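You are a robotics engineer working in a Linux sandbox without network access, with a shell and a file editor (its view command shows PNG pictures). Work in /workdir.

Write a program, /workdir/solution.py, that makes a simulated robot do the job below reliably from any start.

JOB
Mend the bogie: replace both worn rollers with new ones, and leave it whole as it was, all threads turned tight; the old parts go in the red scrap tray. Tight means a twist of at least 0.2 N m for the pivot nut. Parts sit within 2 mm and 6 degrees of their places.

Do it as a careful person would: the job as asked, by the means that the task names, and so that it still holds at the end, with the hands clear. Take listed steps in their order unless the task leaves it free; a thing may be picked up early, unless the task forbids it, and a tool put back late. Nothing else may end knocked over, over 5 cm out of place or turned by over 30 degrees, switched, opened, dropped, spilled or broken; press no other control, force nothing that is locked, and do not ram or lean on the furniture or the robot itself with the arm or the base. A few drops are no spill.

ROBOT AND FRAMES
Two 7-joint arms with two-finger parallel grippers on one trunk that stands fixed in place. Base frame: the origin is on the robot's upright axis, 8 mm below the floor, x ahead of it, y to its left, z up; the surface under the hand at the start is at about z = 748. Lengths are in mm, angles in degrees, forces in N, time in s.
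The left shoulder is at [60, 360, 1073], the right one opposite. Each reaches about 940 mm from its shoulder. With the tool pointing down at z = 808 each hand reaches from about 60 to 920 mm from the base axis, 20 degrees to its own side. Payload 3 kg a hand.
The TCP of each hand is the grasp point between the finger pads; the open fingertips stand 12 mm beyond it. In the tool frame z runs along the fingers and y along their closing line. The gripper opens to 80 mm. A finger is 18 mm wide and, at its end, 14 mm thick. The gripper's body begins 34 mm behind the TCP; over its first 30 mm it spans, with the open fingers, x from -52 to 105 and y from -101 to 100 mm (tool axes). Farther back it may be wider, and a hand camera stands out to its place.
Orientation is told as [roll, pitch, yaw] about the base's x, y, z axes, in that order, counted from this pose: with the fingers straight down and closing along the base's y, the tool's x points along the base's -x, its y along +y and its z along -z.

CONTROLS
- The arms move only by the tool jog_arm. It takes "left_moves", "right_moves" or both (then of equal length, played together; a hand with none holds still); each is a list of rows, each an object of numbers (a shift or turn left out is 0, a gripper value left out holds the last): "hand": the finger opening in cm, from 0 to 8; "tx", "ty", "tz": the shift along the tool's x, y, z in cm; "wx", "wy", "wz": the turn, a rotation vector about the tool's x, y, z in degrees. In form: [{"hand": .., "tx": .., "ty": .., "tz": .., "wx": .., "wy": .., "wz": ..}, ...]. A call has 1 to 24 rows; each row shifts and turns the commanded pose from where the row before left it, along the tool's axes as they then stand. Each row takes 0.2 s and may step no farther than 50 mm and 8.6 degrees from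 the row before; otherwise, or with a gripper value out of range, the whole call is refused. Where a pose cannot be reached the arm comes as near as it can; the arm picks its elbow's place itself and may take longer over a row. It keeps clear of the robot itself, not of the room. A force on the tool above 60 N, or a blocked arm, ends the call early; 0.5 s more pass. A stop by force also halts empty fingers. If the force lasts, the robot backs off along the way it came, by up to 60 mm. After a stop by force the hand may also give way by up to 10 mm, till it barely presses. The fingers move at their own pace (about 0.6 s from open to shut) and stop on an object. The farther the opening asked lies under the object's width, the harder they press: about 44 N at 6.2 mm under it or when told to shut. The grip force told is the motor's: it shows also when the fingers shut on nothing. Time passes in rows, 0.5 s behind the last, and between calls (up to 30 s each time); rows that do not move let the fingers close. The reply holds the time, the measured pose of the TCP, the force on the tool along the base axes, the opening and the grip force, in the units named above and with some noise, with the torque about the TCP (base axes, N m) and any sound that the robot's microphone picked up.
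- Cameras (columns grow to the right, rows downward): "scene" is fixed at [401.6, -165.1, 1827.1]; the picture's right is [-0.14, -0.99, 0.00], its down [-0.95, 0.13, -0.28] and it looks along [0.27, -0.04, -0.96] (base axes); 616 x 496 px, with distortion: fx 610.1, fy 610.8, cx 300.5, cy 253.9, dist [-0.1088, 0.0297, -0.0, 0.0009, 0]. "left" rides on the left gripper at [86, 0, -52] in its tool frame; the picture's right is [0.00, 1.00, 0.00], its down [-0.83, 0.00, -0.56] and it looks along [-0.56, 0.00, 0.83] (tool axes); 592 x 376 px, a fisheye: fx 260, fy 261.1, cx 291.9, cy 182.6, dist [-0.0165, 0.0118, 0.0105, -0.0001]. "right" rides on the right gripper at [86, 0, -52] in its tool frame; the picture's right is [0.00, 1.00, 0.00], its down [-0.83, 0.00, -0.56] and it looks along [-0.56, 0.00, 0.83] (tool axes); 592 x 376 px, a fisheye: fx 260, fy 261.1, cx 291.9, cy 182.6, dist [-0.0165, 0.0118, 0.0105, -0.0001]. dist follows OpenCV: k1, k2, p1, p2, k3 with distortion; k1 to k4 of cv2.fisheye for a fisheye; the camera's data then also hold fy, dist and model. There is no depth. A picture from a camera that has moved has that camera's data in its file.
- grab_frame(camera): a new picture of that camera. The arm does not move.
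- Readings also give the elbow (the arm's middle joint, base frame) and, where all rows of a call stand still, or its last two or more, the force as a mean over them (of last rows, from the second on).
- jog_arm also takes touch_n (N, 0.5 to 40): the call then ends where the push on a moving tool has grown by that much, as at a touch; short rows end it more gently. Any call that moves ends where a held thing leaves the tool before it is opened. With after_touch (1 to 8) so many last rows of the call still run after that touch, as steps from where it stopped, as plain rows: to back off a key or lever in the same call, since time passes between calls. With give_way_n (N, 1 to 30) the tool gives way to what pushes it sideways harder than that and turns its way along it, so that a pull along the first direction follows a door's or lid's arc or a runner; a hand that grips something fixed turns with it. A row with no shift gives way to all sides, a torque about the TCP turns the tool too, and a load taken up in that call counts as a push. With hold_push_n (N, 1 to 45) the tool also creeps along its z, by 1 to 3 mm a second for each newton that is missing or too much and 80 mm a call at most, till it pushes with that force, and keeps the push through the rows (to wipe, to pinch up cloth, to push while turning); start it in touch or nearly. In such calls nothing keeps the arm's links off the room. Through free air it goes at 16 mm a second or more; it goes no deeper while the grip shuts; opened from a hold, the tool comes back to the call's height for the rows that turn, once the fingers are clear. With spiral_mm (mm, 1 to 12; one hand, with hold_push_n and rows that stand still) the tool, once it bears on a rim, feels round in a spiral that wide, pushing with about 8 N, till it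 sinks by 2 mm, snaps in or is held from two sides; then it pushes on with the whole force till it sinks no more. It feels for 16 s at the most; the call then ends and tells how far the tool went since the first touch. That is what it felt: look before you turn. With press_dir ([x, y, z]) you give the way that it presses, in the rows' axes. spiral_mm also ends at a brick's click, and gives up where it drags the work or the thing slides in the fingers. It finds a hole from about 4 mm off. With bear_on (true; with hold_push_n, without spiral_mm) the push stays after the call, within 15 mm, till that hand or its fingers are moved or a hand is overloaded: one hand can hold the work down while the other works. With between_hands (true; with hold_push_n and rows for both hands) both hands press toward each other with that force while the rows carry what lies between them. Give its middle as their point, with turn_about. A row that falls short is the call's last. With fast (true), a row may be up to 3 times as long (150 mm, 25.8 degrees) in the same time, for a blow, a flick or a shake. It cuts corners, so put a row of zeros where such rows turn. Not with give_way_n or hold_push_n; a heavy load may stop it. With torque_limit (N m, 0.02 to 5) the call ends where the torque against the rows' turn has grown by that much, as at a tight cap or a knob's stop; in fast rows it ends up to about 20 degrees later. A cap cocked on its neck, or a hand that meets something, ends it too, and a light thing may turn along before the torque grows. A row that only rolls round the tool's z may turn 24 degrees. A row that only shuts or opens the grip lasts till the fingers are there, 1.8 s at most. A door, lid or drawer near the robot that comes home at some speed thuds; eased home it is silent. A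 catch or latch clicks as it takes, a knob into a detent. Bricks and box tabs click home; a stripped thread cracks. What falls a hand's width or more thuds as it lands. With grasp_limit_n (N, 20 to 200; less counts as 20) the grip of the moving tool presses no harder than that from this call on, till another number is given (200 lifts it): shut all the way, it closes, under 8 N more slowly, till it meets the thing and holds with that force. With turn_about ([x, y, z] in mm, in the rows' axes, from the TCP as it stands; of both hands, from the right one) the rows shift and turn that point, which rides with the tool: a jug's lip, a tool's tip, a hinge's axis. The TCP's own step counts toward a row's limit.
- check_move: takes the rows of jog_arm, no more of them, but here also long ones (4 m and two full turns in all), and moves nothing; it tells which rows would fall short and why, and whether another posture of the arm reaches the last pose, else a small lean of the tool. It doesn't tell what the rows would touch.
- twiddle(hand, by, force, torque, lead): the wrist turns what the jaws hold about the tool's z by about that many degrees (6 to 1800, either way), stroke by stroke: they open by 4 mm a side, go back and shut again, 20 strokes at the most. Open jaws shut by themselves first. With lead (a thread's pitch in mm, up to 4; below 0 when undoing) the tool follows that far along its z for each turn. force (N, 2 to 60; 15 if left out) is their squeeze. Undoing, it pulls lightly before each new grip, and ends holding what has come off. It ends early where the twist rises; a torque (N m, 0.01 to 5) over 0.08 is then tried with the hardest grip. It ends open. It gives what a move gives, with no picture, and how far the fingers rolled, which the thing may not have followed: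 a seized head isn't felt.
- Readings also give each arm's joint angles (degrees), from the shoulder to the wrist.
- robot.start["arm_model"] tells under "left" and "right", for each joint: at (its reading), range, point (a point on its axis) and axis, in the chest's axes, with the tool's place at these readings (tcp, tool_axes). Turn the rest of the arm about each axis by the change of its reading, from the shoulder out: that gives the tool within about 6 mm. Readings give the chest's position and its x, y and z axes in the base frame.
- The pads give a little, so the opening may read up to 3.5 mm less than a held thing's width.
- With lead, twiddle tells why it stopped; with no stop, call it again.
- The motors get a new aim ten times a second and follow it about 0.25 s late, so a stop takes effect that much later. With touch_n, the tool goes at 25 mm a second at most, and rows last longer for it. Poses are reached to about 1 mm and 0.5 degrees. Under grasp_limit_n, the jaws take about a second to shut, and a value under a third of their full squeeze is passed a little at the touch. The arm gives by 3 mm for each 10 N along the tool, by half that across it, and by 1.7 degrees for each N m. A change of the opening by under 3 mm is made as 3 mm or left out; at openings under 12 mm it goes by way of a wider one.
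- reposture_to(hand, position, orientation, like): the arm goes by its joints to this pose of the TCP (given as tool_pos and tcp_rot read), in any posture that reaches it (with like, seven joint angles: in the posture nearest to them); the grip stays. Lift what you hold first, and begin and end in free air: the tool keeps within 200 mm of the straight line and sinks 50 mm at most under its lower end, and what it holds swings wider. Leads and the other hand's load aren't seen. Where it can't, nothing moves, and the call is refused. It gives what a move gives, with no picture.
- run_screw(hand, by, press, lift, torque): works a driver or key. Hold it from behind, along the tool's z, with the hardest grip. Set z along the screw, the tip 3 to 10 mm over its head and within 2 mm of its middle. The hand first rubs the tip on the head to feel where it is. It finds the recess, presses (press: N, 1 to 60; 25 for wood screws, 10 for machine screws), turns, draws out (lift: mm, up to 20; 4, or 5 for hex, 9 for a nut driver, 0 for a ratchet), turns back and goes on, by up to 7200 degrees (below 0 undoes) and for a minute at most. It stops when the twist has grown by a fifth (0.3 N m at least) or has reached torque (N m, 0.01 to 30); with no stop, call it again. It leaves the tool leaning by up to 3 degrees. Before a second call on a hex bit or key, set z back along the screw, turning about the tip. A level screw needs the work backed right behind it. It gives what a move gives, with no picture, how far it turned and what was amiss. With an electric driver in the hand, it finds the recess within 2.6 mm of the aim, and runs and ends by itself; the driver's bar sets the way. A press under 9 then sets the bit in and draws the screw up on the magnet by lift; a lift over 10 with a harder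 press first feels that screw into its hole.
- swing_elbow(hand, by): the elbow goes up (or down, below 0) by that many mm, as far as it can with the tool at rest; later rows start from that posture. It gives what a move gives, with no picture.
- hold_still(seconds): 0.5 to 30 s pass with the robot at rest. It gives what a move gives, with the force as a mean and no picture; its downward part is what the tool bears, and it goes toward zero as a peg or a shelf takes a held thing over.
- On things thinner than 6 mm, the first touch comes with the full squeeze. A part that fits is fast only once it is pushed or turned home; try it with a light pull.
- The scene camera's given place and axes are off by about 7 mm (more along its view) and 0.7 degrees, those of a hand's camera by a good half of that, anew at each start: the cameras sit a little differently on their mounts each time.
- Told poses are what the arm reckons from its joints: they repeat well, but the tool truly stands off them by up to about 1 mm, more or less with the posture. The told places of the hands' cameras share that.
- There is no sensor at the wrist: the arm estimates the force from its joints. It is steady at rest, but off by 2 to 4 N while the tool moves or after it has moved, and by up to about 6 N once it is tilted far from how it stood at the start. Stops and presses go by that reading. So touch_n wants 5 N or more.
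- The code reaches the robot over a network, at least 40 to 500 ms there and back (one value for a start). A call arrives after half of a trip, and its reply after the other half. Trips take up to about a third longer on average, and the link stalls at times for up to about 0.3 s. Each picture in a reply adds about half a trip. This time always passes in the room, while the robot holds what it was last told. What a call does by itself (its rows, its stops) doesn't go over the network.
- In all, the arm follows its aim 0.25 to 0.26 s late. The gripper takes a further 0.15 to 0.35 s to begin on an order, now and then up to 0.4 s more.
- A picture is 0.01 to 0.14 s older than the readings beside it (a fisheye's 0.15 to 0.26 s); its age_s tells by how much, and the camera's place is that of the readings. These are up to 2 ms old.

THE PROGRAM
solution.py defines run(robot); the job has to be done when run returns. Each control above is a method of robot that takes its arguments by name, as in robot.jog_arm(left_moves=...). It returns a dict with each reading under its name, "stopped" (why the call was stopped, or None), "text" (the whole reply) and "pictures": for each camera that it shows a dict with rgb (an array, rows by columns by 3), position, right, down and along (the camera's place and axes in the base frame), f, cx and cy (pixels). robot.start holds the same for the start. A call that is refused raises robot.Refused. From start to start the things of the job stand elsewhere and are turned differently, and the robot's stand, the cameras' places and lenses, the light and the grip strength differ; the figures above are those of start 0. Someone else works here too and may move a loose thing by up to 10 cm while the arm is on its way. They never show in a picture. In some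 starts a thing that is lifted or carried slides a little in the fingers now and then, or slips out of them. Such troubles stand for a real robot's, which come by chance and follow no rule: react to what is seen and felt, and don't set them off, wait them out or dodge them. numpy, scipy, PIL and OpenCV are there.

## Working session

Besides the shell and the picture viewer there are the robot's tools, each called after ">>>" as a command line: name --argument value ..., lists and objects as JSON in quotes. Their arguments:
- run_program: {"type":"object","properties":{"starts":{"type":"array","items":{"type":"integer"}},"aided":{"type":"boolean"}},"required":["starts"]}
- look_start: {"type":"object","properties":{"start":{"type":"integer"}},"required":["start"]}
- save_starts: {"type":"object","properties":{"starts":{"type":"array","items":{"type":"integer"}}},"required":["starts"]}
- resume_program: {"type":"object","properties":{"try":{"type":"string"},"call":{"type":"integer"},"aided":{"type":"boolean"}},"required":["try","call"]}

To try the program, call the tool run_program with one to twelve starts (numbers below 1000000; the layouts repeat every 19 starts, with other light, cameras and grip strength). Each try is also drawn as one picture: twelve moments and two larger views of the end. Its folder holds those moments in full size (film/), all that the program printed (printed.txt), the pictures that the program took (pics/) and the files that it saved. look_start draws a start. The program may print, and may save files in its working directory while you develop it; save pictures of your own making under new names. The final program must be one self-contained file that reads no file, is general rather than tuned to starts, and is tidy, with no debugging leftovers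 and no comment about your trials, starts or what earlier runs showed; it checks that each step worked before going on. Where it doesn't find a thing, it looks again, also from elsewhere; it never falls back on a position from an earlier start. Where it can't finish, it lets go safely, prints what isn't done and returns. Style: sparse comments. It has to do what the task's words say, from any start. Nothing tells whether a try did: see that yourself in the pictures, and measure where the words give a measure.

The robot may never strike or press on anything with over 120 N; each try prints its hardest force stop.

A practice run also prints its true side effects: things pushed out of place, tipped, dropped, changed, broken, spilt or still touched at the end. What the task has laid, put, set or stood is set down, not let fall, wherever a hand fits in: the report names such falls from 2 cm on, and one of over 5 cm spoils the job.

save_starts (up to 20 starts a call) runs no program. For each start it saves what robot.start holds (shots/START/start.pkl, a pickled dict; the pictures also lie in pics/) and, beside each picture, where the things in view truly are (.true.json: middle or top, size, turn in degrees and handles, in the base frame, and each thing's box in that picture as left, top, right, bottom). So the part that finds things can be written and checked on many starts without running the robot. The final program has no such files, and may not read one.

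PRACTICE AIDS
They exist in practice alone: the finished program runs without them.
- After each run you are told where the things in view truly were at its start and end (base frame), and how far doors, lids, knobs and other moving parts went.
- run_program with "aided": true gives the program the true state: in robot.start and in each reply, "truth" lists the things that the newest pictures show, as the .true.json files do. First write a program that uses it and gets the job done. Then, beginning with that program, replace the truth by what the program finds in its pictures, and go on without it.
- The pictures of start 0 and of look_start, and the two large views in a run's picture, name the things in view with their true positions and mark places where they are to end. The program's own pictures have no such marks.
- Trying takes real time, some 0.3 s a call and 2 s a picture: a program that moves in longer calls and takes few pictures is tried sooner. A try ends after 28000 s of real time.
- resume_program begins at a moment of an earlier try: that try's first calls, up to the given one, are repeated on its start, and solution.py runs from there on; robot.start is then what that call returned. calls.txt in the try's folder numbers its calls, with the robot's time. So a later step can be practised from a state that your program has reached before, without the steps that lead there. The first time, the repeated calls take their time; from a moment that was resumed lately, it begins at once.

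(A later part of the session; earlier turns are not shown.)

```bash
cd /workdir && ls dev && wc -l dev/p*.py && cat dev/p4_arm.py
```

```text
bak1
bak2
bak3
bak4
bak5
bak6
bak7
bak8
base0.py
base1.py
bdrop.sh
build.sh
cams.py
carry_test.py
ctx.sh
dropper.py
drops.py
e1.py
e2.py
e3.py
e4.py
e5.py
e6.py
e7.py
e8.py
ed.py
final_037.py
final_052.py
find_test.py
found0.pkl
found1.pkl
grip515.py
grip_test.py
hues.py
inhand.py
lib.py
mkresume.py
mont.py
moves.py
nutdist.pkl
nutdist.py
nutdrop.py
nuteval.py
nutfollow.py
nutlie.py
nutres.pkl
nuts
nutset.py
p1_geom.py
p2_parts.py
p3_vision.py
p4_arm.py
p5_job.py
plan_test.py
plateeval.py
plates.pkl
plateset.py
sh.sh
slides.py
spirals.py
stuck.py
t.py
tr.sh
trace.py
util.py
vis0.py
x_stats.py
  103 dev/p1_geom.py
  118 dev/p2_parts.py
  350 dev/p3_vision.py
  237 dev/p4_arm.py
  774 dev/p5_job.py
   29 dev/plan_test.py
   21 dev/plateeval.py
   19 dev/plateset.py
 1651 total
STILL = {"tx": 0.0}
SHORTEST_STRETCH, EASY_STRETCH, LONGEST_STRETCH = 300.0, 690.0, 710.0
FARTHEST_ACROSS = 160.0
ROLL_MIDDLE = -45.0
EASY_POSTURE = vec(0, -22, 0, 141, 0, 62, 0)
HAND_BAR = [((-20, 20), (y, y + 17), (-50, -33)) for y in range(-102, 102, 17)]
HAND_BODY = np.vstack([
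    lattice((-16, 16), (-96, 96), (-33, -33), step=11), lattice((-24, 24), (-104, 104), (-98, -50), step=16),
    lattice((-57, -30), (-17, 17), (-86, -44), step=14), lattice((95, 95), (-15, 15), (-46, -46), step=10),
    lattice((35, 113), (-15, 15), (-64, -64), step=15), lattice((-26, 26), (-100, -48), (-160, -110), step=18),
    *(circle(50, count=20) - UP * z for z in range(96, 161, 16))])
WRIST_UNDERSIDE = np.vstack([circle(r, count=r // 3) for r in (12, 31, 50)]) - UP * 65


def hand_points(opening):
    return np.vstack([HAND_BODY] + [lattice(*box, step=10) for box in finger_boxes(opening)])


def moves_through(poses):
    return [a.inverse() @ b for a, b in zip(poses, poses[1:])]


def rows_through(poses):
    return [dict(zip(("tx", "ty", "tz", "wx", "wy", "wz"), [*(move.p / 10).tolist(), *rotvec(move.R).tolist()]))
            for move in moves_through(poses)]


class Arm:
    """One arm with its camera.

    load is the item in the jaws, held its pose in the tool frame and span its width between the fingers.
    target is the tool pose that the arm is working toward, and mishaps are the targets that gave trouble.
    """

    def __init__(self, robot, hand, readings):
        self.robot, self.hand, self.readings = robot, hand, readings
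        self.side = 1 if hand == "left" else -1
        self.shoulder = vec(60, 360 * self.side, 0) + readings["chest position"]
        self.home = Pose(vec(480, 400 * self.side, 1080), aim(0))
        self.mount, self.cast = np.zeros(6), None
        self.load = self.held = self.span = None
        self.target, self.mishaps = self.home, []

    def read(self, name):
        return self.readings[f"{self.hand}_{name}"]

    @property
    def pose(self):
        turned = Rotation.from_euler("xyz", self.read("tcp_rot"), degrees=True).as_matrix()
        return Pose(vec(*self.read("tool_pos")), turned @ FINGERS_DOWN)

    @property
    def opening(self):
        return self.read("gripper_width")

    def load_over(self, place):
        return (self.pose @ self.held).p[2] - place.p[2]

    def azimuth(self, point):
        return bearing(point - self.shoulder)

    def wrist(self, tool):
        flange = tool.p - 207 * tool.R[:, 2]
        inward = self.shoulder - flange
        inward -= tool.R[:, 2] * (inward @ tool.R[:, 2])
        return flange + 88 * inward / norm(inward)

    def stretch(self, tool):
        return norm(self.wrist(tool) - self.shoulder)

    def roll(self, tool):
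        """How far the last joint stands from the middle of its range."""
        return wrap(self.side * (yaw_of(tool.R) - self.azimuth(tool.p)) - ROLL_MIDDLE)

    def within_reach(self, tool, *allowed):
        """The pose, shifted level toward the shoulder or away from it till the arm's stretch is an allowed one."""
        stretch = self.stretch(tool)
        shift = np.clip(stretch, min([SHORTEST_STRETCH - 15, *allowed]), max([EASY_STRETCH, *allowed])) - stretch
        return Pose(tool.p + spin(self.azimuth(tool.p))[:, 0] * shift, tool.R)

    def viewpoint(self, point, height, swing=0):
        """A tool pose that high above the point and aimed at it."""
        for tilt in (10, 20, 30, 40) if abs(swing) < 45 else (10,):
            R = aim(self.azimuth(point) + swing, tilt)
            tool = Pose(point + R[:, 2] * height / R[2, 2], R)
            if self.stretch(tool) < EASY_STRETCH:
                break
        return self.within_reach(tool)

    def mishap(self, what):
        self.mishaps.append(self.target)
        return Trouble(what)

    def call(self, control, **arguments):
        try:
            reply = getattr(self.robot, control)(**arguments)
        except self.robot.Refused as refusal:
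            raise Trouble(f"{control} was refused: {refusal}") from refusal
        self.readings.update(reply)
        return reply["stopped"]

    def jog(self, rows, **options):
        """Plays the rows and tells why they stopped, if they did."""
        for k in range(0, len(rows), 24):
            stopped = self.call("jog_arm", **{f"{self.hand}_moves": rows[k:k + 24]}, **options)
            if self.load:
                self.check_load(stopped)
            if stopped:
                return stopped
        return None

    def check_load(self, stopped):
        if stopped and "left the tool" in stopped:
            self.call("hold_still", seconds=1)
        if self.opening < max(self.span - 12, 3):
            item, self.load = self.load, None
            item.pose, item.lost = self.pose @ self.held, True
            raise Trouble(f"the {item.part.name} slipped out")

    def way(self, goal, count, via):
        """Poses from here to the goal, by a way that stays within reach and keeps the last joint in range."""
        start = self.pose
        swing = wrap(yaw_of(goal.R) - yaw_of(start.R))
        slew = self.azimuth(goal.p) - self.azimuth(start.p)
        roll = self.read("joint angles")[6] - ROLL_MIDDLE
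        swing = min((swing + k for k in (0, -360, 360)), key=lambda s: abs(roll + self.side * (s - slew)))
        bend = rotvec(start.R.T @ spin(-swing) @ goal.R)
        corners, shares = np.array([start.p, *via, goal.p]), np.arange(1, count) / count
        between = [Pose(point, spin(swing * share) @ start.R @ turn(bend * share))
                   for point, share in zip(along(corners, corners, shares), shares)]
        if via or abs(swing) > 10:
            between = [self.within_reach(pose, self.stretch(start), self.stretch(goal)) for pose in between]
        return [start, *between, goal]

    def path(self, goal, step, via=()):
        count = 1
        while count < 1000:
            poses = self.way(goal, count, via)
            excess = max(max(norm(move.p) / step, norm(rotvec(move.R)) / 6.5) for move in moves_through(poses))
            if excess <= 1:
                return poses
            count = int(np.ceil(count * excess))
        raise self.mishap(f"the {self.hand} arm has no way there")

    def rows(self, goal, step):
        return rows_through(self.path(goal, step))

    def miss(self, goal):
        return max(norm(self.pose.p - goal.p), norm(rotvec(self.pose.R.T @ goal.R)))

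    def is_at(self, goal, within):
        return self.miss(goal) < within

    def move(self, goal, step=40, opening=None, within=3.0):
        for _ in range(3):
            rows = self.rows(goal, min(step, 30) if self.load else step) + [STILL] * (1 + (within < 2))
            if opening is not None:
                rows[0]["hand"] = opening / 10
            stopped = self.jog(rows)
            if stopped:
                raise self.mishap(f"the {self.hand} arm was stopped: {stopped}")
            if self.is_at(goal, within):
                return
        if not self.is_at(goal, 3):
            raise self.mishap(f"the {self.hand} arm falls short")

    def pass_through(self, poses):
        """Goes on from the first pose through the others, and comes back if the arm gets to its limits."""
        for leg in np.array_split(np.arange(1, len(poses)), 1 + len(poses) // 23):
            stopped = self.jog(rows_through([self.pose, *(poses[k] for k in leg)]) + [STILL])
            if stopped:
                raise self.mishap(f"the {self.hand} arm was stopped: {stopped}")
            if not self.is_at(poses[leg[-1]], 4):
                reached = int(np.argmin([self.miss(pose) for pose in poses]))
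                self.jog(self.rows(poses[reached], 20) + rows_through(poses[reached::-1]))
                raise self.mishap(f"the {self.hand} arm falls short")

    def is_twisted(self):
        return np.abs(self.read("joint angles") - EASY_POSTURE)[[0, 2, 4]].max() > 95

    def untwist(self):
        self.jog(self.rows(self.home, 30))
        self.call("reposture_to", hand=self.hand, position=self.home.p.tolist(), orientation=[0, 0, 0],
                  like=EASY_POSTURE.tolist())

    def rise(self, z, step=40):
        if self.pose.p[2] < z - 3:
            self.move(self.pose.at_height(z), step, within=5)

    def creep(self, goal, touch=7, step=4):
        """Moves slowly to the goal; tells whether something was touched on the way."""
        return bool(self.jog(self.rows(goal, step) + [STILL], touch_n=touch))

    def bear_down(self, rows, force, **options):
        return self.jog(rows, hold_push_n=force, press_dir=(self.pose.R.T @ -UP).tolist(), **options)

    def jaws(self, opening):
        self.jog([{"hand": min(opening, 80) / 10}])

    def look(self):
        picture = self.robot.grab_frame(camera=self.hand)["pictures"][self.hand]
        tool = self.pose
        screens = [tool.place(lattice(*box, step=200)) for box in HAND_BAR + finger_boxes(self.opening)]
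        view = View(picture, self.mount, screens, self.cast)
        self.cast = view.cast
        return view

    def check_grip(self):
        """Measures how far the load has slid in the jaws and, if that does not fit, tipped; returns the picture."""
        part, held, tool, view = self.load.part, self.held, self.pose, self.look()
        twist, best = float(part is PLATE), 0.38
        slides = [(0, z, 0) for z in range(-part.height // 10, part.height // 2 + 1, 2 + part.height // 15)]
        tips = product((-9, 0, 9), (0, 9), range(-24, 25, 12))
        for offsets, freedom, doubt in ((slides, [0.3 if part is NUT else 0.7, 0.3, 4, 0.1, 0.1, twist], 0),
                                        (tips, [4, 0.4, 4, 0.5, 6, 3 * twist], 0.17)):
            starts = [tool @ Pose(vec(x, 0, z), turn([0, pitch, 0])) @ held for x, z, pitch in [(0, 0, 0), *offsets]]
            fits = [fit(part, start, [view], freedom, tool.R, spans=(14, 10, 6, 4, 3)) for start in starts]
            scores = [agreement(part, pose, [view]) - doubt for pose in fits]
            scores[0] += 0.05
            if max(scores) > best:
                best, self.held = max(scores), tool.inverse() @ fits[int(np.argmax(scores))]
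            if best > 0.65 or part is NUT:
                break
        return view

    def press_home(self, seat, entry):
        """Pushes the load down its pin while it sinks; if it stands on the pin's end, circles to find the way in."""
        before = np.inf
        while 1.5 < self.load_over(seat) < before - 3:
            before = self.load_over(seat)
            self.bear_down([STILL] * 6, 14)
        if self.load_over(seat) > 3:
            self.check_grip()
        if self.load_over(seat) > seat_tolerance(entry):
            self.bear_down([STILL] * 4, 12, spiral_mm=5 if self.load_over(seat) > entry - 6 else 2)
```

```bash
cd /workdir && cat dev/p5_job.py
```

```text
CRUISE = 200.0
CLIMB = 40.0
DETOURS = (150, 100), (170, 60), (115, 130), (190, 170)
WORK_AREA = (720, 0), (330, 640)

# Where an item is to go: poses() lists the choices, entry is how far it slides over a pin, watch is an item to be
# looked at first, toll weighs against a mere stop on the way, and hover is the room left for the fingers under it.
Goal = namedtuple("Goal", "poses reached entry watch toll hover", defaults=(0, None, 0, 0))


class Item:
    """A loose part. seats are its places on the bogie; lost means that pose is only where it was last known."""

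    def __init__(self, part, pose, seats=(), seated=False):
        self.part, self.pose, self.seats, self.seated = part, pose, seats, seated
        self.lost = False
        self.missed_at = []


def variants(part, pose):
    """The poses that look the same as this one."""
    if part is PLATE:
        return [pose]
    spins = range(0, 360, 60 if part is NUT else 15)
    return [Pose(pose.p, pose.R @ flip @ spin(a)) for flip in (np.eye(3), UPSIDE_DOWN) for a in spins]


def finger_depth(tilt):
    return FINGERTIP * np.cos(np.radians(tilt)) + 10 * abs(np.sin(np.radians(tilt)))


def standing_grips(part, cramped):
    if part.hull is ROLLER_HULL:
        yaws = range(0, 360, 5 if cramped else 15)
        tilts = range(-54, 43, 3) if cramped else (0, 10, 18, 25, 32, -25, -35, -48)
        return [Pose(UP * (23 if cramped else 18), aim(yaw, tilt)) for yaw in yaws for tilt in tilts]
    if part is PLATE:
        yaws, spots = (0, 180), [(x, 1.2) for x in ((0, -25, 25) if cramped else (0,))]
    else:
        yaws, spots = range(0, 360, 30 if cramped else 60), [(0, 2)] + [(0, 6)] * cramped
    return [Pose(vec(x, 0, gap + finger_depth(tilt) - part.height / 2), aim(yaw, tilt))
            for x, gap in spots for yaw in yaws for tilt in (range(-30, 31, 15) if cramped else (0,))]


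def lying_grips(part, cramped):
    """Grips in axes with x along the hole and z up."""
    if part is PLATE:
        return [Pose(vec(0, y, 22), aim(yaw, tilt)) for y in (0, -25, 25) for yaw in (90, 270) for tilt in (0, -20, 20)]
    if part is NUT:
        ways = [Pose(vec(-tilt / 15, 0, max(4, finger_depth(tilt) - 11)), aim(0, tilt)) for tilt in (-48, 0, 27)]
    else:
        ways = [Pose(vec(x, 0, 2 + 0.4 * abs(x)), aim(0, tilt))
                for x, tilt in ((8, -55), (8, -40), (5, -20), (0, 0), (-5, 20), (-8, 35))]
    if cramped:
        rolls = (0,) if part is NUT else (0, -15, 15, -30, 30)
        ways = [Pose(np.zeros(3), turn([roll, 0, 0])) @ way for way in ways for roll in rolls]
        ways += [Pose(UP * 0.3 * part.width, aim(90, tilt)) for tilt in range(-55, 36, 10)]
    return [Pose(np.zeros(3), spin(yaw)) @ way for way in ways for yaw in (0, 180)]


def grips(item, cramped=False):
    """Tool poses at which the jaws can close on the item; many more, and shallower, for a cramped place."""
    pose = righted(item.part, item.pose)
    if lean(pose.R) < 45:
        return [pose @ grip for grip in standing_grips(item.part, cramped)]
    return [Pose(pose.p, pose.R[:, [2, 0, 1]]) @ grip for grip in lying_grips(item.part, cramped)]


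def presses(item):
    """Tool poses at which the shut fingers bear on top of the item."""
    part, (p, R) = item.part, item.pose
    top = np.max(part.hull[np.abs(part.hull[:, 0]) < 30] @ R[2])
    tips = [Pose(np.zeros(3), aim(yaw, tilt)) @ Pose(vec(-7 * np.sign(tilt), 0, -FINGERTIP), np.eye(3))
            for yaw in range(0, 360, 10) for tilt in range(-40, 41, 4)]
    aside = 25 * R[:, 0] if part is PLATE else 0.3 * part.height * R[:, 2] * [1, 1, 0]
    return [Pose(p + aside * k + UP * top + tip.p, tip.R) for k in (0, -1, 1) for tip in tips]


def above(tool, distance):
    """The tool pose drawn back upward, square to its closing line."""
    way = UP - tool.R[:, 1] * tool.R[2, 1]
    return Pose(tool.p + way * distance / norm(way), tool.R)


def places_of(goals):
    return [(goal, pose) for goal in goals if not (goal.watch and goal.watch.lost) for pose in goal.poses()]


def leeway(part):
    """How far a part may have slid down in the jaws."""
    return 9 + part.height / 4


def seat_tolerance(entry):
    """How close to its seat a part must be to be let go; a long pin guides it the rest of the way."""
    return max(3, entry / 8)


def opening_for(part, cramped=False):
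    return min(80, part.width + (12 if cramped else 25))


class Job:
    def __init__(self, robot):
        readings = dict(robot.start)
        self.arms = [Arm(robot, hand, readings) for hand in ("left", "right")]
        self.bench = BENCH
        self.items = []
        self.main = self.bogie = self.map = None
        self.nut = self.plate = self.tray = None
        self.worn, self.new = [], []

    # Getting about

    @property
    def cruise(self):
        return self.bench + CRUISE

    def park(self, arm):
        if not arm.is_at(arm.home, 10):
            self.fly(arm, arm.home)

    def fly(self, arm, goal, opening=None):
        arm.rise(self.cruise)
        if arm.is_twisted():
            arm.untwist()
        arm.move(goal.at_height(max(goal.p[2], self.cruise)), opening=opening)

    def safe_heights(self, arm, tools):
        """For each tool pose, the height at which the hand and its load clear what stands under them."""
        hull = arm.load.part.hull
        body = np.vstack([hand_points(arm.opening), arm.held.place(hull), arm.held.place(hull * [0.5, 0.5, 1])])
        solids, heights = np.array(self.solids()), []
        for tool in tools:
            points = np.vstack([tool.place(body), arm.wrist(tool) + WRIST_UNDERSIDE])
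            ground = np.where(gaps(points, solids) < 8, solids[:, -1], self.bench).max(1)
            ground[self.map.room(points) < 15] = self.bench + STUD_TOP
            heights.append(tool.p[2] + np.max(ground - points[:, 2]) + leeway(arm.load.part))
        return np.array(heights)

    def low_way(self, arm, goal, via):
        level = arm.pose.p[2]
        poses = arm.path(goal.at_height(level), 20, [self.bogie.at_height(level).place(point) for point in via])
        floor = self.safe_heights(arm, poses)
        floor[[0, -1]] = np.maximum(floor[[0, -1]], [level, goal.p[2]])
        floor, steps = ndimage.maximum_filter1d(floor, 3), np.arange(len(poses))
        return [pose.at_height(np.max(floor - CLIMB * np.abs(steps - k))) for k, pose in enumerate(poses)]

    def carry(self, arm, goal):
        """Takes the load to the goal with little height to fall; a roller goes round the front of the bogie."""
        part = arm.load.part
        ends = self.bogie.inverse().place(np.array([(tool @ arm.held).p for tool in (arm.pose, goal)]))
        sides = np.sign(ends[:, 0])
        at_pin = part.hull is ROLLER_HULL and np.hypot(*ends[:, :2].T).min() < PIN_OFFSET + 12
        turns = 0 if not at_pin else 2 if sides[0] != sides[1] else 1 if part is NEW else 0
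        choices = [[vec(side * x, y, 0) for x, y in DETOURS] for side in sides[:turns]]
        way = min((self.low_way(arm, goal, via) for via in product(*choices)),
                  key=lambda poses: sum(((pose @ arm.held).p[2] - self.bench - part.height / 2) ** 2 for pose in poses))
        arm.rise(way[0].p[2])
        arm.pass_through(way)

    def travel(self, arm, goal, opening=None, within=3.0):
        for other in self.arms:
            if other is not arm:
                self.park(other)
        if apart(arm.pose, goal) > 12 or norm(rotvec(arm.pose.R.T @ goal.R)) > 12:
            self.fly(arm, goal, opening)
        if not arm.is_at(goal, within / 2):
            arm.move(goal, opening=opening, within=within)

    def nearest_arm(self, point):
        return min(self.arms, key=lambda arm: norm(arm.shoulder - point) + 100 * arm.is_at(arm.home, 10))

    def view_of(self, point, arm, swing=0, height=None):
        self.travel(arm, arm.viewpoint(point, height or self.cruise + 10 - point[2], swing), 80)
        return arm.look()

    def overview(self, attempt):
        """Pictures of the whole bench from both hands; each attempt takes them from elsewhere."""
        x, y, yaw = ((560, 260, -15), (620, 170, 10), (540, 440, -35))[attempt % 3]
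        views = []
        for arm in self.arms:
            self.travel(arm, Pose(vec(x, y * arm.side, 1110), aim(yaw * arm.side, 15)), 80)
            views.append(arm.look())
        return views

    # Finding things

    def survey(self):
        for attempt in range(3):
            views = self.overview(attempt)
            ways = [way for dz in (-15, -5, 5) for way in rests(PLATE, BENCH + PLATE_TOP - PLATE.height + dz)]
            for match in search(PLATE, views, ways, WORK_AREA, loose_z=10)[:2]:
                close = self.measure_bogie(match.pose) if match.contrast > 0.35 else None
                if close:
                    return self.take_stock(views + close)
        raise Trouble("the bogie cannot be found")

    def measure_bogie(self, plate):
        """Places the bogie and both hand cameras from close pictures of the side plate and one touch."""
        self.main, helper = sorted(self.arms, key=lambda arm: norm(arm.shoulder - plate.p))
        aside = [self.view_of(plate.p, helper, swing * helper.side, height) for swing, height in ((0, 150), (-35, 100))]
        views = [self.view_of(plate.p, self.main, 0, 140)]
        plate = fit(PLATE, plate, views, [10, 10, 6, 0, 0, 5], spans=(20, 14, 8, 5, 3))
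        if agreement(PLATE, plate, views) < 0.45:
            return None
        plate = Pose(plate.p, spin(wrap(bearing(plate.R[:, 0]) - 90, 180) + 90))
        facing = bearing(plate.R[:, 0]) - 90
        for swing, height in ((-130, 105), (-90, 70), (-35, 70), (30, 70)):
            self.main.move(Pose(plate.p + UP * height, aim(facing + swing * self.main.side)), within=1.9)
            views.append(self.main.look())
            plate = fit(PLATE, plate, views, [5, 5, 8, 0, 0, 5], spans=(20, 14, 8, 5, 3, 3), calibrate=True)
        if agreement(PLATE, plate, views) < 0.6:
            return None
        self.main.move(Pose(plate.p + UP * 40, aim(facing)), opening=46, within=1.9)
        if not self.main.creep(self.main.pose.raised(-40), step=2):
            raise Trouble("the side plate cannot be felt")
        top = self.main.pose.p[2] - FINGERTIP
        self.main.rise(top + 60)
        if abs(top - plate.p[2] - PLATE.height / 2) > 8:
            raise Trouble("the side plate is not where it is seen")
        plate = plate.at_height(top - PLATE.height / 2)
        plate = fit(PLATE, plate, views, [5, 5, 0, 0, 0, 5], spans=(10, 6, 4, 3, 3), calibrate=True)
        fit(PLATE, plate, aside, [0.3, 0.3, 0.3, 0, 0, 0], spans=(20, 14, 8, 5, 3, 3), calibrate=True)
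        self.bench = top - PLATE_TOP
        self.bogie = plate.at_height(self.bench)
        return views + aside

    def take_stock(self, views):
        bogie = self.bogie
        plate_seat = bogie.raised(PLATE_TOP - PLATE.height / 2)
        nut_seat = bogie.raised(PLATE_TOP + THREAD_LENGTH + NUT.height / 2)
        pins = [bogie @ Pose(vec(side * PIN_OFFSET, 0, ROLLER_SEAT + NEW.height / 2), np.eye(3)) for side in (-1, 1)]
        self.plate = Item(PLATE, plate_seat, [plate_seat], seated=True)
        self.nut = Item(NUT, nut_seat, [nut_seat], seated=True)
        self.worn = [Item(WORN, pin, pins, seated=True) for pin in pins]
        self.tray = Item(TRAY, bogie)
        self.new = [Item(NEW, bogie, pins) for _ in pins]
        self.items = [self.plate, self.nut, *self.worn]
        self.map = BenchMap(views, self.bench, self.solids(), bogie.p)
        for item in (self.tray, *self.new):
            if not self.recognise(item, views[:2], WORK_AREA):
                self.comb_bench(item)
            self.items.append(item)
        self.new.sort(key=lambda item: -min(norm(item.pose.p - arm.shoulder) for arm in self.arms))
        self.map = BenchMap(views, self.bench, self.solids(), bogie.p)

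    def solids(self, *without):
        known = [item for item in self.items if item not in without and not item.lost
                 and all(arm.load is not item for arm in self.arms)]
        return frame_solids(self.bogie) + [s for item in known for s in solids_of(item.part, item.pose)]

    def in_tray(self, pose, margin=0):
        return bool(np.all(np.abs(self.tray.pose.inverse().place(pose.p)[:2]) < TRAY_HALF - margin))

    def is_free(self, item, pose):
        """Whether no part of the same shape is known to be there."""
        return all(apart(other.pose, pose) > 40 for other in self.items
                   if other is not item and not other.lost and other.part.hull is item.part.hull)

    def recognise(self, item, views, area):
        """Seeks the item on its seats and in an area of the bench; in three views, however it may have fallen."""
        part, solids = item.part, self.solids(item)
        for view in views:
            view.solids = solids
        for seat in item.seats:
            if self.is_free(item, seat) and sits_at(part, seat, views):
                item.pose, item.seated, item.lost = seat, True, False
                return True

        def possible(point):
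            return self.may_hold(item, point) and not inside(point[None], solids)[0]

        matches = search(part, views, rests(part, self.bench), area, possible)
        if len(views) > 2 and part is not TRAY:
            if part is not NUT:
                matches += search(part, views, leans(part, self.bench), area, possible)
            for level in (25, PLATE_TOP):
                matches += search(part, views, rests(part, self.bench + level), (self.bogie.p[:2], (90, 90)))
        for _, agreed, score, pose in sorted(matches, key=lambda match: -match.merit):
            if len(views) < 3 and part is not TRAY and self.in_tray(pose):
                pose = fit(part, pose.raised(TRAY_FLOOR), views, sliding(part, pose, 10))
                agreed = agreement(part, pose, views)
            doubt = (0.22 if pose.p[2] < self.bench + 25 else 0.33) * (part is NUT and len(views) > 2)
            plain = agreed > 0.45 and score > 0.3 and agreed * score > doubt
            if plain and self.may_hold(item, pose.p) and self.has_room(part, pose, solids) and self.is_free(item, pose):
                item.pose, item.seated, item.lost = righted(part, pose), False, False
                if part is PLATE and item.pose.R[:, 0] @ self.bogie.R[:, 0] < 0:
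                    item.pose = Pose(pose.p, item.pose.R @ spin(180))
                return True
        return False

    def may_hold(self, item, point):
        """Whether the item can be there: one that has been found before can only have moved to bare bench."""
        if sum(norm((point - place.p)[:2]) < 15 for place in item.missed_at) > 1:
            return False
        return self.map.room(point) > -12 if item in self.items else self.map.holds(point)

    def has_room(self, part, pose, solids):
        outline = pose.place(part.hull)
        underside = outline[:, 2].min()
        if part is NUT:
            buried, borne = inside(np.array([pose.at_height(underside + dz).p for dz in (4, -6)]), solids, 5)
< truncated lines 304-437 >
...oses, reached, toll=toll, hover=hover)

    def stops(self, item, toll=0):
        """Ways to set the item down for a new grip, the handiest first."""
        stops = [self.on_bench(item, toll=toll)]
        if item.part.hull is not ROLLER_HULL:
            stops.append(self.on_bench(item, (0, 15, 165, 180), toll + 10, hover=7))
        if item.part is PLATE:
            return stops + [self.on_bench(item, (60, 120), toll + 40, hover=1)]
        return stops + [self.on_bench(item, (90,), toll + 40)]

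    def into_tray(self, item):
        def poses():
            z = TRAY_FLOOR + (WORN.height - TRAY.height) / 2
            grid = [*product((-52, 52), (0, -25, 25)), *product((-63, 63), (-38, 38))]
            spots = [self.tray.pose @ Pose(vec(x, y, z), np.eye(3)) for x, y in grid]
            others = [other.pose for other in self.items if other is not item and other is not self.tray]
            room = [min(apart(spot, other) for other in others) for spot in spots]
            spots = [spot for spot, r in zip(spots, room) if r >= min(90, max(room))][:6:2]
            return [pose for spot in spots for pose in variants(WORN, spot)]

        def reached():
            return self.in_tray(item.pose, 25) and item.pose.p[2] < self.bench + TRAY_FLOOR + 38

        return Goal(poses, reached, watch=self.tray)

    def onto_bogie(self, item):
        def poses():
            return [pose for seat in item.seats if self.is_free(item, seat) for pose in variants(item.part, seat)]

        top = PLATE_TOP if item.part is NEW else STUD_TOP
        entry = self.bench + top - (item.seats[0].p[2] - item.part.height / 2)
        return Goal(poses, lambda: item.seated, entry)

    # Moving parts

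    def transfer(self, item, goal):
        """Brings the item to the goal, by way of the bench if one grip does not suit both places or gave trouble."""
        troubles, toll, regrip = [], 8, False
        for _ in range(24):
            stops = self.stops(item, toll)
            arm = next((arm for arm in self.arms if arm.load is item), None)
            try:
                if not arm:
                    for sought in (goal.watch, item):
                        if sought and sought.lost:
                            self.find(sought)
                    if goal.reached():
                        return
                    regrip = item.part is not WORN and lean(item.pose.R) > 5
                    arm = self.pick(item, stops if regrip else [goal] + stops)
                if arm:
                    regrip |= apart(arm.pose, arm.pose @ arm.held) > 18
                    self.put(arm, stops if regrip else [goal] + stops)
                    toll += 15
            except Trouble as trouble:
                troubles.append(str(trouble))
                regrip = True
                self.recover()
                if troubles.count(str(trouble)) > 4:
                    break
        raise Trouble("; ".join([f"the {item.part.name} could not be brought to its place", *set(troubles)]))

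    def recover(self):
        """Opens empty hands and lifts both clear, even if a load is lost on the way."""
        for arm in self.arms:
            for _ in range(3):
                with suppress(Trouble):
                    if not arm.load:
                        arm.jaws(max(arm.opening, 50))
                    arm.rise(self.safe_heights(arm, [arm.pose])[0] if arm.load else self.cruise, 20)
                    if arm.is_twisted():
                        arm.rise(self.cruise)
                        arm.untwist()
                    break

    def approach(self, arm, item, tool, opening):
        """Goes to just above a tool pose at the item, keeping an eye on it; returns that pose, or None if it moved."""
        arm.target, relative = tool, item.pose.inverse() @ tool
        if not item.seated and item is not self.nut:
            back = (self.cruise - tool.p[2]) / tool.R[2, 2] * (lean(tool.R) < 40)
            lookout = Pose(tool.p + tool.R[:, 2] * back, tool.R).at_height(self.cruise)
            self.travel(arm, arm.within_reach(lookout, LONGEST_STRETCH), 80)
            if not self.follow(item, arm.look()):
                return None
        hand, solids, height = hand_points(opening or 80), self.solids(item), 42
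        while inside(above(item.pose @ relative, height - 5).place(hand), solids, 2).any():
            height += 10
        self.travel(arm, above(item.pose @ relative, height + 13), opening or 80, within=1.9)
        if not item.seated and not self.follow(item, arm.look()):
            return None
        if not opening:
            arm.jaws(0)
        arm.move(above(item.pose @ relative, height), opening=opening, within=1.5)
        return item.pose @ relative

    def pick(self, item, goals):
        """Takes the item and returns the arm, or None if the item has moved instead."""
        if item is self.nut and item.seated:
            return self.unscrew()
        part, item.pose = item.part, righted(item.part, item.pose)
        plan = self.best_grip(item, places_of(goals))
        if not plan:
            return self.drag(item)
        arm, grip, opening = plan
        grip = self.approach(arm, item, grip, opening)
        if not grip:
            return None
        if arm.creep(grip) and arm.pose.p[2] > grip.p[2] + 2.5:
            item.lost = not item.seated
            raise arm.mishap(f"the fingers touched something on the way to the {part.name}")
        in_sight = part is not NUT and not item.seated and lean(item.pose.R) < 5
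        if in_sight and not self.follow(item, arm.look()):
            return None
        arm.jaws(0)
        width = part.height if abs(grip.R[:, 1] @ item.pose.R[:, 2]) > 0.7 else part.width
        if not 0.85 * width - 2 < arm.opening < width + 5:
            arm.jaws(opening)
            item.lost = True
            raise arm.mishap(f"the jaws did not close on the {part.name}")
        self.lift(arm, item)
        return arm

    def drag(self, item):
        """Slides an item that cannot be gripped where it lies, with the shut fingers on top of it."""
        plan = None if item.seated else self.best_drag(item)
        if not plan:
            item.lost = True
            item.missed_at.append(item.pose)
            raise Trouble(f"no hand can get at the {item.part.name}")
        arm, press, shift = plan
        press = self.approach(arm, item, press, 0)
        if press:
            item.lost = True
            force = 6 + item.part.height / 5
            arm.creep(press, touch=6)
            arm.bear_down([STILL] * 8, force)
            if not arm.is_at(press, 12):
                raise arm.mishap(f"the {item.part.name} cannot be felt")
            arm.bear_down(arm.rows(Pose(arm.pose.p + shift, arm.pose.R), 7), force)
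            arm.rise(arm.pose.p[2] + 30, 10)

    def lift(self, arm, item):
        held = arm.pose.inverse() @ item.pose
        arm.load, arm.held, arm.span = item, Pose(held.p * [1, 0, 1], held.R), arm.opening
        item.seated = False
        arm.rise(self.safe_heights(arm, [arm.pose])[0], 10)

    def put(self, arm, goals):
        item = arm.load
        arm.check_grip()
        effort, goal, pose = self.best_place(arm, item, arm.held, places_of(goals), slack=3)
        if effort == np.inf:
            raise Trouble(f"there is no place for the {item.part.name}")
        arm.target = pose @ arm.held.inverse()
        lookout = goal.entry + leeway(item.part) + TRAY.height * bool(goal.watch)
        self.carry(arm, arm.target.raised(lookout))
        view = arm.check_grip()
        if self.best_place(arm, item, arm.held, [(goal, pose)], slack=6)[0] == np.inf:
            return
        if goal.watch:
            view.screens.append((arm.pose @ arm.held).place(item.part.hull))
            view.open = view.open_pixels()
            if not self.follow(goal.watch, view):
                return
        tool = pose @ arm.held.inverse()
        if not arm.is_at(tool.raised(lookout), 1.0):
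            arm.move(tool.raised(lookout), within=1.0)
        touched = arm.creep(tool.raised(-8 - goal.hover))
        if goal.entry:
            arm.press_home(pose, goal.entry)
        slack = seat_tolerance(goal.entry) if goal.entry else 6 + goal.hover
        if abs(arm.load_over(pose)) > slack:
            arm.check_grip()
        if not touched or abs(arm.load_over(pose)) > slack:
            raise arm.mishap(f"the {item.part.name} did not come to rest where it should")
        item.pose = pose if goal.entry else Pose((arm.pose @ arm.held).p, pose.R).at_height(pose.p[2])
        item.seated, arm.load = bool(goal.entry), None
        arm.jaws(opening_for(item.part))
        arm.rise(arm.pose.p[2] + 25, 8)
        arm.rise(arm.pose.p[2] + 40)
        if goal.hover:
            item.lost = True
        elif not item.seated:
            self.follow(item, arm.look())
        elif item is not self.nut:
            item.lost = not sits_at(item.part, pose, [arm.look()])

    # The nut

    def see_nut(self):
        """Looks at the nut on the stud and returns its gap above the side plate."""
        arm, stud = self.main, self.bogie.raised(PLATE_TOP + NUT.height / 2)
        for swing in (-90, -30, -130):
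            facing = bearing(stud.R[:, 0]) - 90
            self.travel(arm, Pose(stud.p + UP * 58, aim(facing + swing * arm.side)), 50, within=1.9)
            views = [arm.look()]
            fits = [fit(NUT, Pose(stud.p + UP * gap, spin(yaw)), views, [0.3, 0.3, 3, 0, 0, 10], spans=(4, 3, 3))
                    for gap in range(0, 16, 3) for yaw in range(0, 60, 12)]
            pose = max(fits, key=lambda pose: agreement(NUT, pose, views))
            pose = fit(NUT, pose, views, [0.3, 0.3, 3, 0, 0, 10], spans=(3, 3, 3, 3))
            if agreement(NUT, pose, views) > 0.62:
                self.nut.pose = stud.at_height(max(pose.p[2], stud.p[2]))._replace(R=pose.R)
                return pose.p[2] - stud.p[2]
        self.nut.lost = True
        raise Trouble("the nut is not seen on the stud")

    def straddle_nut(self, above=1.0):
        """Sets the open jaws round the flats of the nut on the stud."""
        arm = self.main
        grip = min(grips(self.nut), key=lambda grip: abs(arm.roll(grip))).raised(above)
        arm.move(grip.raised(25), opening=44, within=1.5)
        arm.creep(grip)
        if not arm.is_at(grip, 3):
            raise Trouble("the fingers do not get round the nut")
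        if apart(arm.pose, grip) > 0.6:
            arm.move(grip, within=0.8)

    def draw_nut(self):
        """Pulls lightly at the straddled nut and lifts it away if it is off its thread."""
        arm, start = self.main, self.main.pose
        arm.jaws(0)
        if not 21 < arm.opening < 30 or arm.creep(start.raised(8), touch=10):
            arm.move(start, opening=44)
            return False
        self.nut.pose = Pose(arm.pose.p - UP * 8, spin(yaw_of(arm.pose.R) + 30 * (arm.opening > 26.5)))
        self.lift(arm, self.nut)
        return True

    def unscrew(self):
        arm = self.main
        for _ in range(6):
            gap = self.see_nut()
            self.straddle_nut()
            if gap > THREAD_LENGTH - 1.5 and self.draw_nut():
                return arm
            stopped = arm.call("twiddle", hand=arm.hand, by=-1800, force=45, lead=-2) or ""
            if "come off" in stopped and self.draw_nut():
                return arm
            if "too hard" in stopped and gap > THREAD_LENGTH / 2:
                arm.call("twiddle", hand=arm.hand, by=180, force=25, lead=2, torque=0.3)
            arm.jaws(44)
            arm.rise(arm.pose.p[2] + 30)
        raise Trouble("the nut does not come off")

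    def nut_holds(self):
        """Turns the nut with the hardest grip; a tight one stays, and its corners spread the jaws."""
        arm = self.main
        self.straddle_nut(0)
        arm.jaws(0)
        on_flats = arm.opening
        arm.jog([{"wz": 2.0}] * 10 + [STILL] * 2)
        spread = arm.opening - on_flats
        arm.jaws(44)
        arm.rise(arm.pose.p[2] + 30)
        return spread > 1.2

    def tighten(self):
        arm = self.main
        for _ in range(10):
            try:
                self.transfer(self.nut, self.onto_bogie(self.nut))
                gap = self.see_nut()
                if gap < 1.5 and self.nut_holds():
                    return
                if gap < 1.5:
                    self.see_nut()
                self.straddle_nut(2.5 if gap < 7 else 1.0)
                arm.call("twiddle", hand=arm.hand, by=1800, force=25, lead=2, torque=0.4)
                arm.jaws(44)
                arm.rise(arm.pose.p[2] + 30)
            except Trouble:
                self.recover()
        raise Trouble("the nut does not get tight")

    # The job

    def open_bogie(self):
        for item in (self.nut, self.plate):
            self.transfer(item, self.on_bench(item))

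    def scrap_rollers(self):
        for item in self.worn:
            self.transfer(item, self.into_tray(item))

    def rebuild(self):
        for item in (*self.new, self.plate):
            self.transfer(item, self.onto_bogie(item))

    def check_tray(self):
        view = self.view_of(self.tray.pose.p, self.nearest_arm(self.tray.pose.p))
        for item in (self.tray, *self.worn):
            with suppress(Trouble):
                self.follow(item, view)
        self.scrap_rollers()

    def steps(self):
        return [("find the bogie and the parts", self.survey),
                ("take off the nut and the side plate", self.open_bogie),
                ("put the worn rollers in the tray", self.scrap_rollers),
                ("fit the new rollers and the side plate", self.rebuild),
                ("fit the nut and turn it tight", self.tighten),
                ("check the scrap tray", self.check_tray)]

    def let_go(self, arm):
        """Sets the load down on a free spot or, failing that, on whatever is under it."""
        for _ in range(3):
            try:
                if arm.load:
                    self.put(arm, self.stops(arm.load))
            except Trouble:
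                self.recover()
        if arm.load:
            arm.creep(arm.pose.at_height(self.bench))
            arm.load = None
            arm.jaws(arm.opening + 15)

    def withdraw(self):
        for arm in sorted(self.arms, key=lambda arm: not arm.load):
            try:
                self.let_go(arm)
                self.park(arm)
            except Trouble as trouble:
                print(f"The {arm.hand} arm could not withdraw: {trouble}.")
                self.recover()


def run(robot):
    job = Job(robot)
    steps = job.steps()
    try:
        while steps:
            steps[0][1]()
            steps.pop(0)
        print("The bogie is mended.")
    except Exception as trouble:
        print(f"Stopped because {trouble}. Not done: {'; '.join(name for name, _ in steps)}.")
    job.withdraw()
```

```bash
cd /workdir && sed -n 300,440p dev/p5_job.py
```

```text
        outline = pose.place(part.hull)
        underside = outline[:, 2].min()
        if part is NUT:
            buried, borne = inside(np.array([pose.at_height(underside + dz).p for dz in (4, -6)]), solids, 5)
            if buried or not (borne or underside < self.bench + 6):
                return False
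        return inside(outline, solids, -3).mean() < 0.2 and underside > self.bench - 6

    def comb_bench(self, item):
        for attempt in range(3):
            if self.recognise(item, self.overview(attempt), WORK_AREA):
                return
        item.missed_at.clear()
        raise Trouble(f"the {item.part.name} cannot be found")

    def find(self, item):
        """Looks for an item from three sides where it was last known, and then wherever an overview shows it."""
        for _ in range(6):
            spot, item.lost = item.pose.at_height(self.bench), True
            arm = self.nearest_arm(spot.p)
            views = [self.view_of(spot.p, arm, swing * arm.side) for swing in (-80, 0, 80)]
            if not self.recognise(item, views, (spot.p[:2], (250, 250))):
                item.missed_at.append(spot)
                self.comb_bench(item)
            elif apart(spot, item.pose) < 80:
                return

    def follow(self, item, view):
        """Updates the item's pose from a picture; tells whether it still lies about where it was."""
        before, view.solids = item.pose, self.solids(item)
        pose = refind(item.part, before, view)
        if not pose:
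            item.lost = True
            raise Trouble(f"the {item.part.name} is no longer where it was")
        item.pose = pose
        return apart(before, pose) < 10 and norm(rotvec(before.R.T @ pose.R)) < 10

    # Choosing grips and places

    def effort(self, arm, tool, hand, solids, slack=0):
        """How awkward a tool pose is; infinite if it is out of reach or the hand would hit something."""
        stretches = arm.stretch(tool), arm.stretch(tool.at_height(self.cruise))
        if max(stretches) > LONGEST_STRETCH + slack or min(stretches) < SHORTEST_STRETCH - 5 * slack:
            return np.inf
        if abs(arm.roll(tool)) > 145 + slack or tool.R[2, 2] > -0.5 or abs(tool.R[2, 1]) > 0.55:
            return np.inf
        wrist = arm.wrist(tool)
        if wrist[1] * arm.side < -FARTHEST_ACROSS - 3 * slack:
            return np.inf
        points = np.vstack([tool.place(hand), wrist + WRIST_UNDERSIDE])
        low = points[points[:, 2] < max(points[:, 2].min(), self.bench + STUD_TOP) + 20]
        clearance = np.maximum(gaps(low, solids), 4 * (low[:, 2:] - np.array(solids)[:, -1])).min(0)
        if clearance.min() < 3 - slack or low[:, 2].min() < self.bench + 0.5 - slack:
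            return np.inf
        room = np.min(self.map.room(points) + 0.25 * (points[:, 2] - self.bench))
        mishaps = sum(apart(pose, tool) < 30 and norm(rotvec(pose.R.T @ tool.R)) < 20 for pose in arm.mishaps)
        posture = lean(tool.R) / 12 + 6 * abs(tool.R[2, 1]) + ((arm.roll(tool) - 25) / 90) ** 2
        turning = abs(arm.roll(tool) - arm.roll(arm.pose)) / 60 if arm.load else 0
        squeeze = np.sum(np.maximum(0, 22 - clearance) ** 2) / 60 + max(0, 20 - room) / 6
        return posture + turning + squeeze + max(0, max(stretches) - 660) / 15 + 10 * mishaps

    def best_place(self, arm, item, held, places, slack=0):
        """The least effort, with its goal and pose, among (goal, pose) pairs."""
        hand, solids, to_tool = hand_points(opening_for(item.part)), self.solids(item), held.inverse()
        options = [(goal.toll + self.effort(arm, pose @ to_tool, hand, solids, slack), goal, pose)
                   for goal, pose in places]
        return min(options, key=lambda option: option[0], default=(np.inf, None, None))

    def best_grip(self, item, places):
        """The arm, grip and opening that suit both the place where the item lies and one of the others."""
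        solids, least, best = self.solids(item), np.inf, None
        for cramped in (False, True):
            opening = opening_for(item.part, cramped)
            hand, toll = hand_points(opening), 3 * cramped
            options = [(self.effort(arm, grip, hand, solids) + toll + apart(grip, item.pose) ** 2 / 50, arm, grip)
                       for grip in grips(item, cramped) for arm in self.arms]
            for effort, arm, grip in sorted(options, key=lambda option: option[0])[:150]:
                if effort < least:
                    worthwhile = [(goal, pose) for goal, pose in places if effort + goal.toll < least]
                    effort += self.best_place(arm, item, grip.inverse() @ item.pose, worthwhile)[0]
                if effort < least:
                    least, best = effort, (arm, grip, opening)
            if least < 12:
                break
        return best

    def best_drag(self, item):
        """The arm, the press and the shift that slide the item to a more open place."""
        outline, solids, hand = item.pose.place(item.part.hull), self.solids(item), hand_points(0)
        walls = [s for s in solids if s[-1] > outline[:, 2].min() + 3]
        snags, room = inside(outline, walls, -1).sum(), min(0, self.map.room(outline).min() - 5)

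        def passable(shift):
            return inside(outline + shift, walls, -2).sum() <= snags and self.map.room(outline + shift).min() >= room

        rolls = item.part.hull is ROLLER_HULL and lean(item.pose.R) > 45
        headings = circle(1, count=2 if rolls else 24) @ spin(bearing(item.pose.R[:, 2])).T
        shifts = [shift for heading in headings for shift in takewhile(passable, np.outer(range(5, 150, 5), heading))]
        shifts = np.array([np.zeros(3)] + [shift for shift in shifts if norm(shift) > 22])
        gains = self.appeal(item, item.pose.p + shifts, walls)[0]
        starts = [(self.effort(arm, press, hand, solids), arm, press) for press in presses(item) for arm in self.arms]
        starts = sorted(starts, key=lambda start: start[0])[:24]
        for k in takewhile(bool, np.argsort(-gains)):
            options = [(effort + max(self.effort(arm, Pose(press.p + shifts[k] * share, press.R), hand, solids)
                                     for share in np.linspace(0.1, 1, 7)), arm, press)
                       for effort, arm, press in starts]
            effort, arm, press = min(options, key=lambda option: option[0])
            if effort < np.inf:
                return arm, press, shifts[k]
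        return None

    def appeal(self, item, points, solids):
        """How well each point of the bench suits the item, and the room there; a roller's should suit both arms."""
        room = np.minimum(gaps(points, solids).min(1), self.map.room(points) - 30) - size_of(item.part)
        arms = self.arms if item.part.hull is ROLLER_HULL else [self.main]
        reach = np.max([np.linalg.norm((points - arm.shoulder)[:, :2], axis=1) for arm in arms], 0)
        distance = np.linalg.norm((points - self.bogie.p)[:, :2], axis=1)
        return np.minimum(room, 70) - 0.15 * distance - np.maximum(reach - 700, 0) / len(arms) ** 2, room

    def free_spots(self, item, count=3):
        points = self.bogie.p + lattice((-300, 0), (-300, 300), (0, 0), step=20)
        merit, room = self.appeal(item, points, self.solids(item))
        spots = []
        for k in np.argsort(-merit):
            if room[k] > 5 and len(spots) < count and all(norm(points[k] - spot) > 50 for spot in spots):
                spots.append(points[k])
        return spots

    def on_bench(self, item, tips=(0, 180), toll=0, hover=0):
        def poses():
            ways = [resting(item.part, spin(yaw) @ turn([tip, 0, 0]), hover)
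                    for yaw in range(0, 360, 30) for tip in tips]
            return [Pose(spot + way.p, way.R) for spot in self.free_spots(item) for way in ways]

        def reached():
            return lean(item.pose.R) < 5 and item.pose.p[2] < self.bench + item.part.height / 2 + 3

        return Goal(poses, reached, toll=toll, hover=hover)

    def stops(self, item, toll=0):
        """Ways to set the item down for a new grip, the handiest first."""
```

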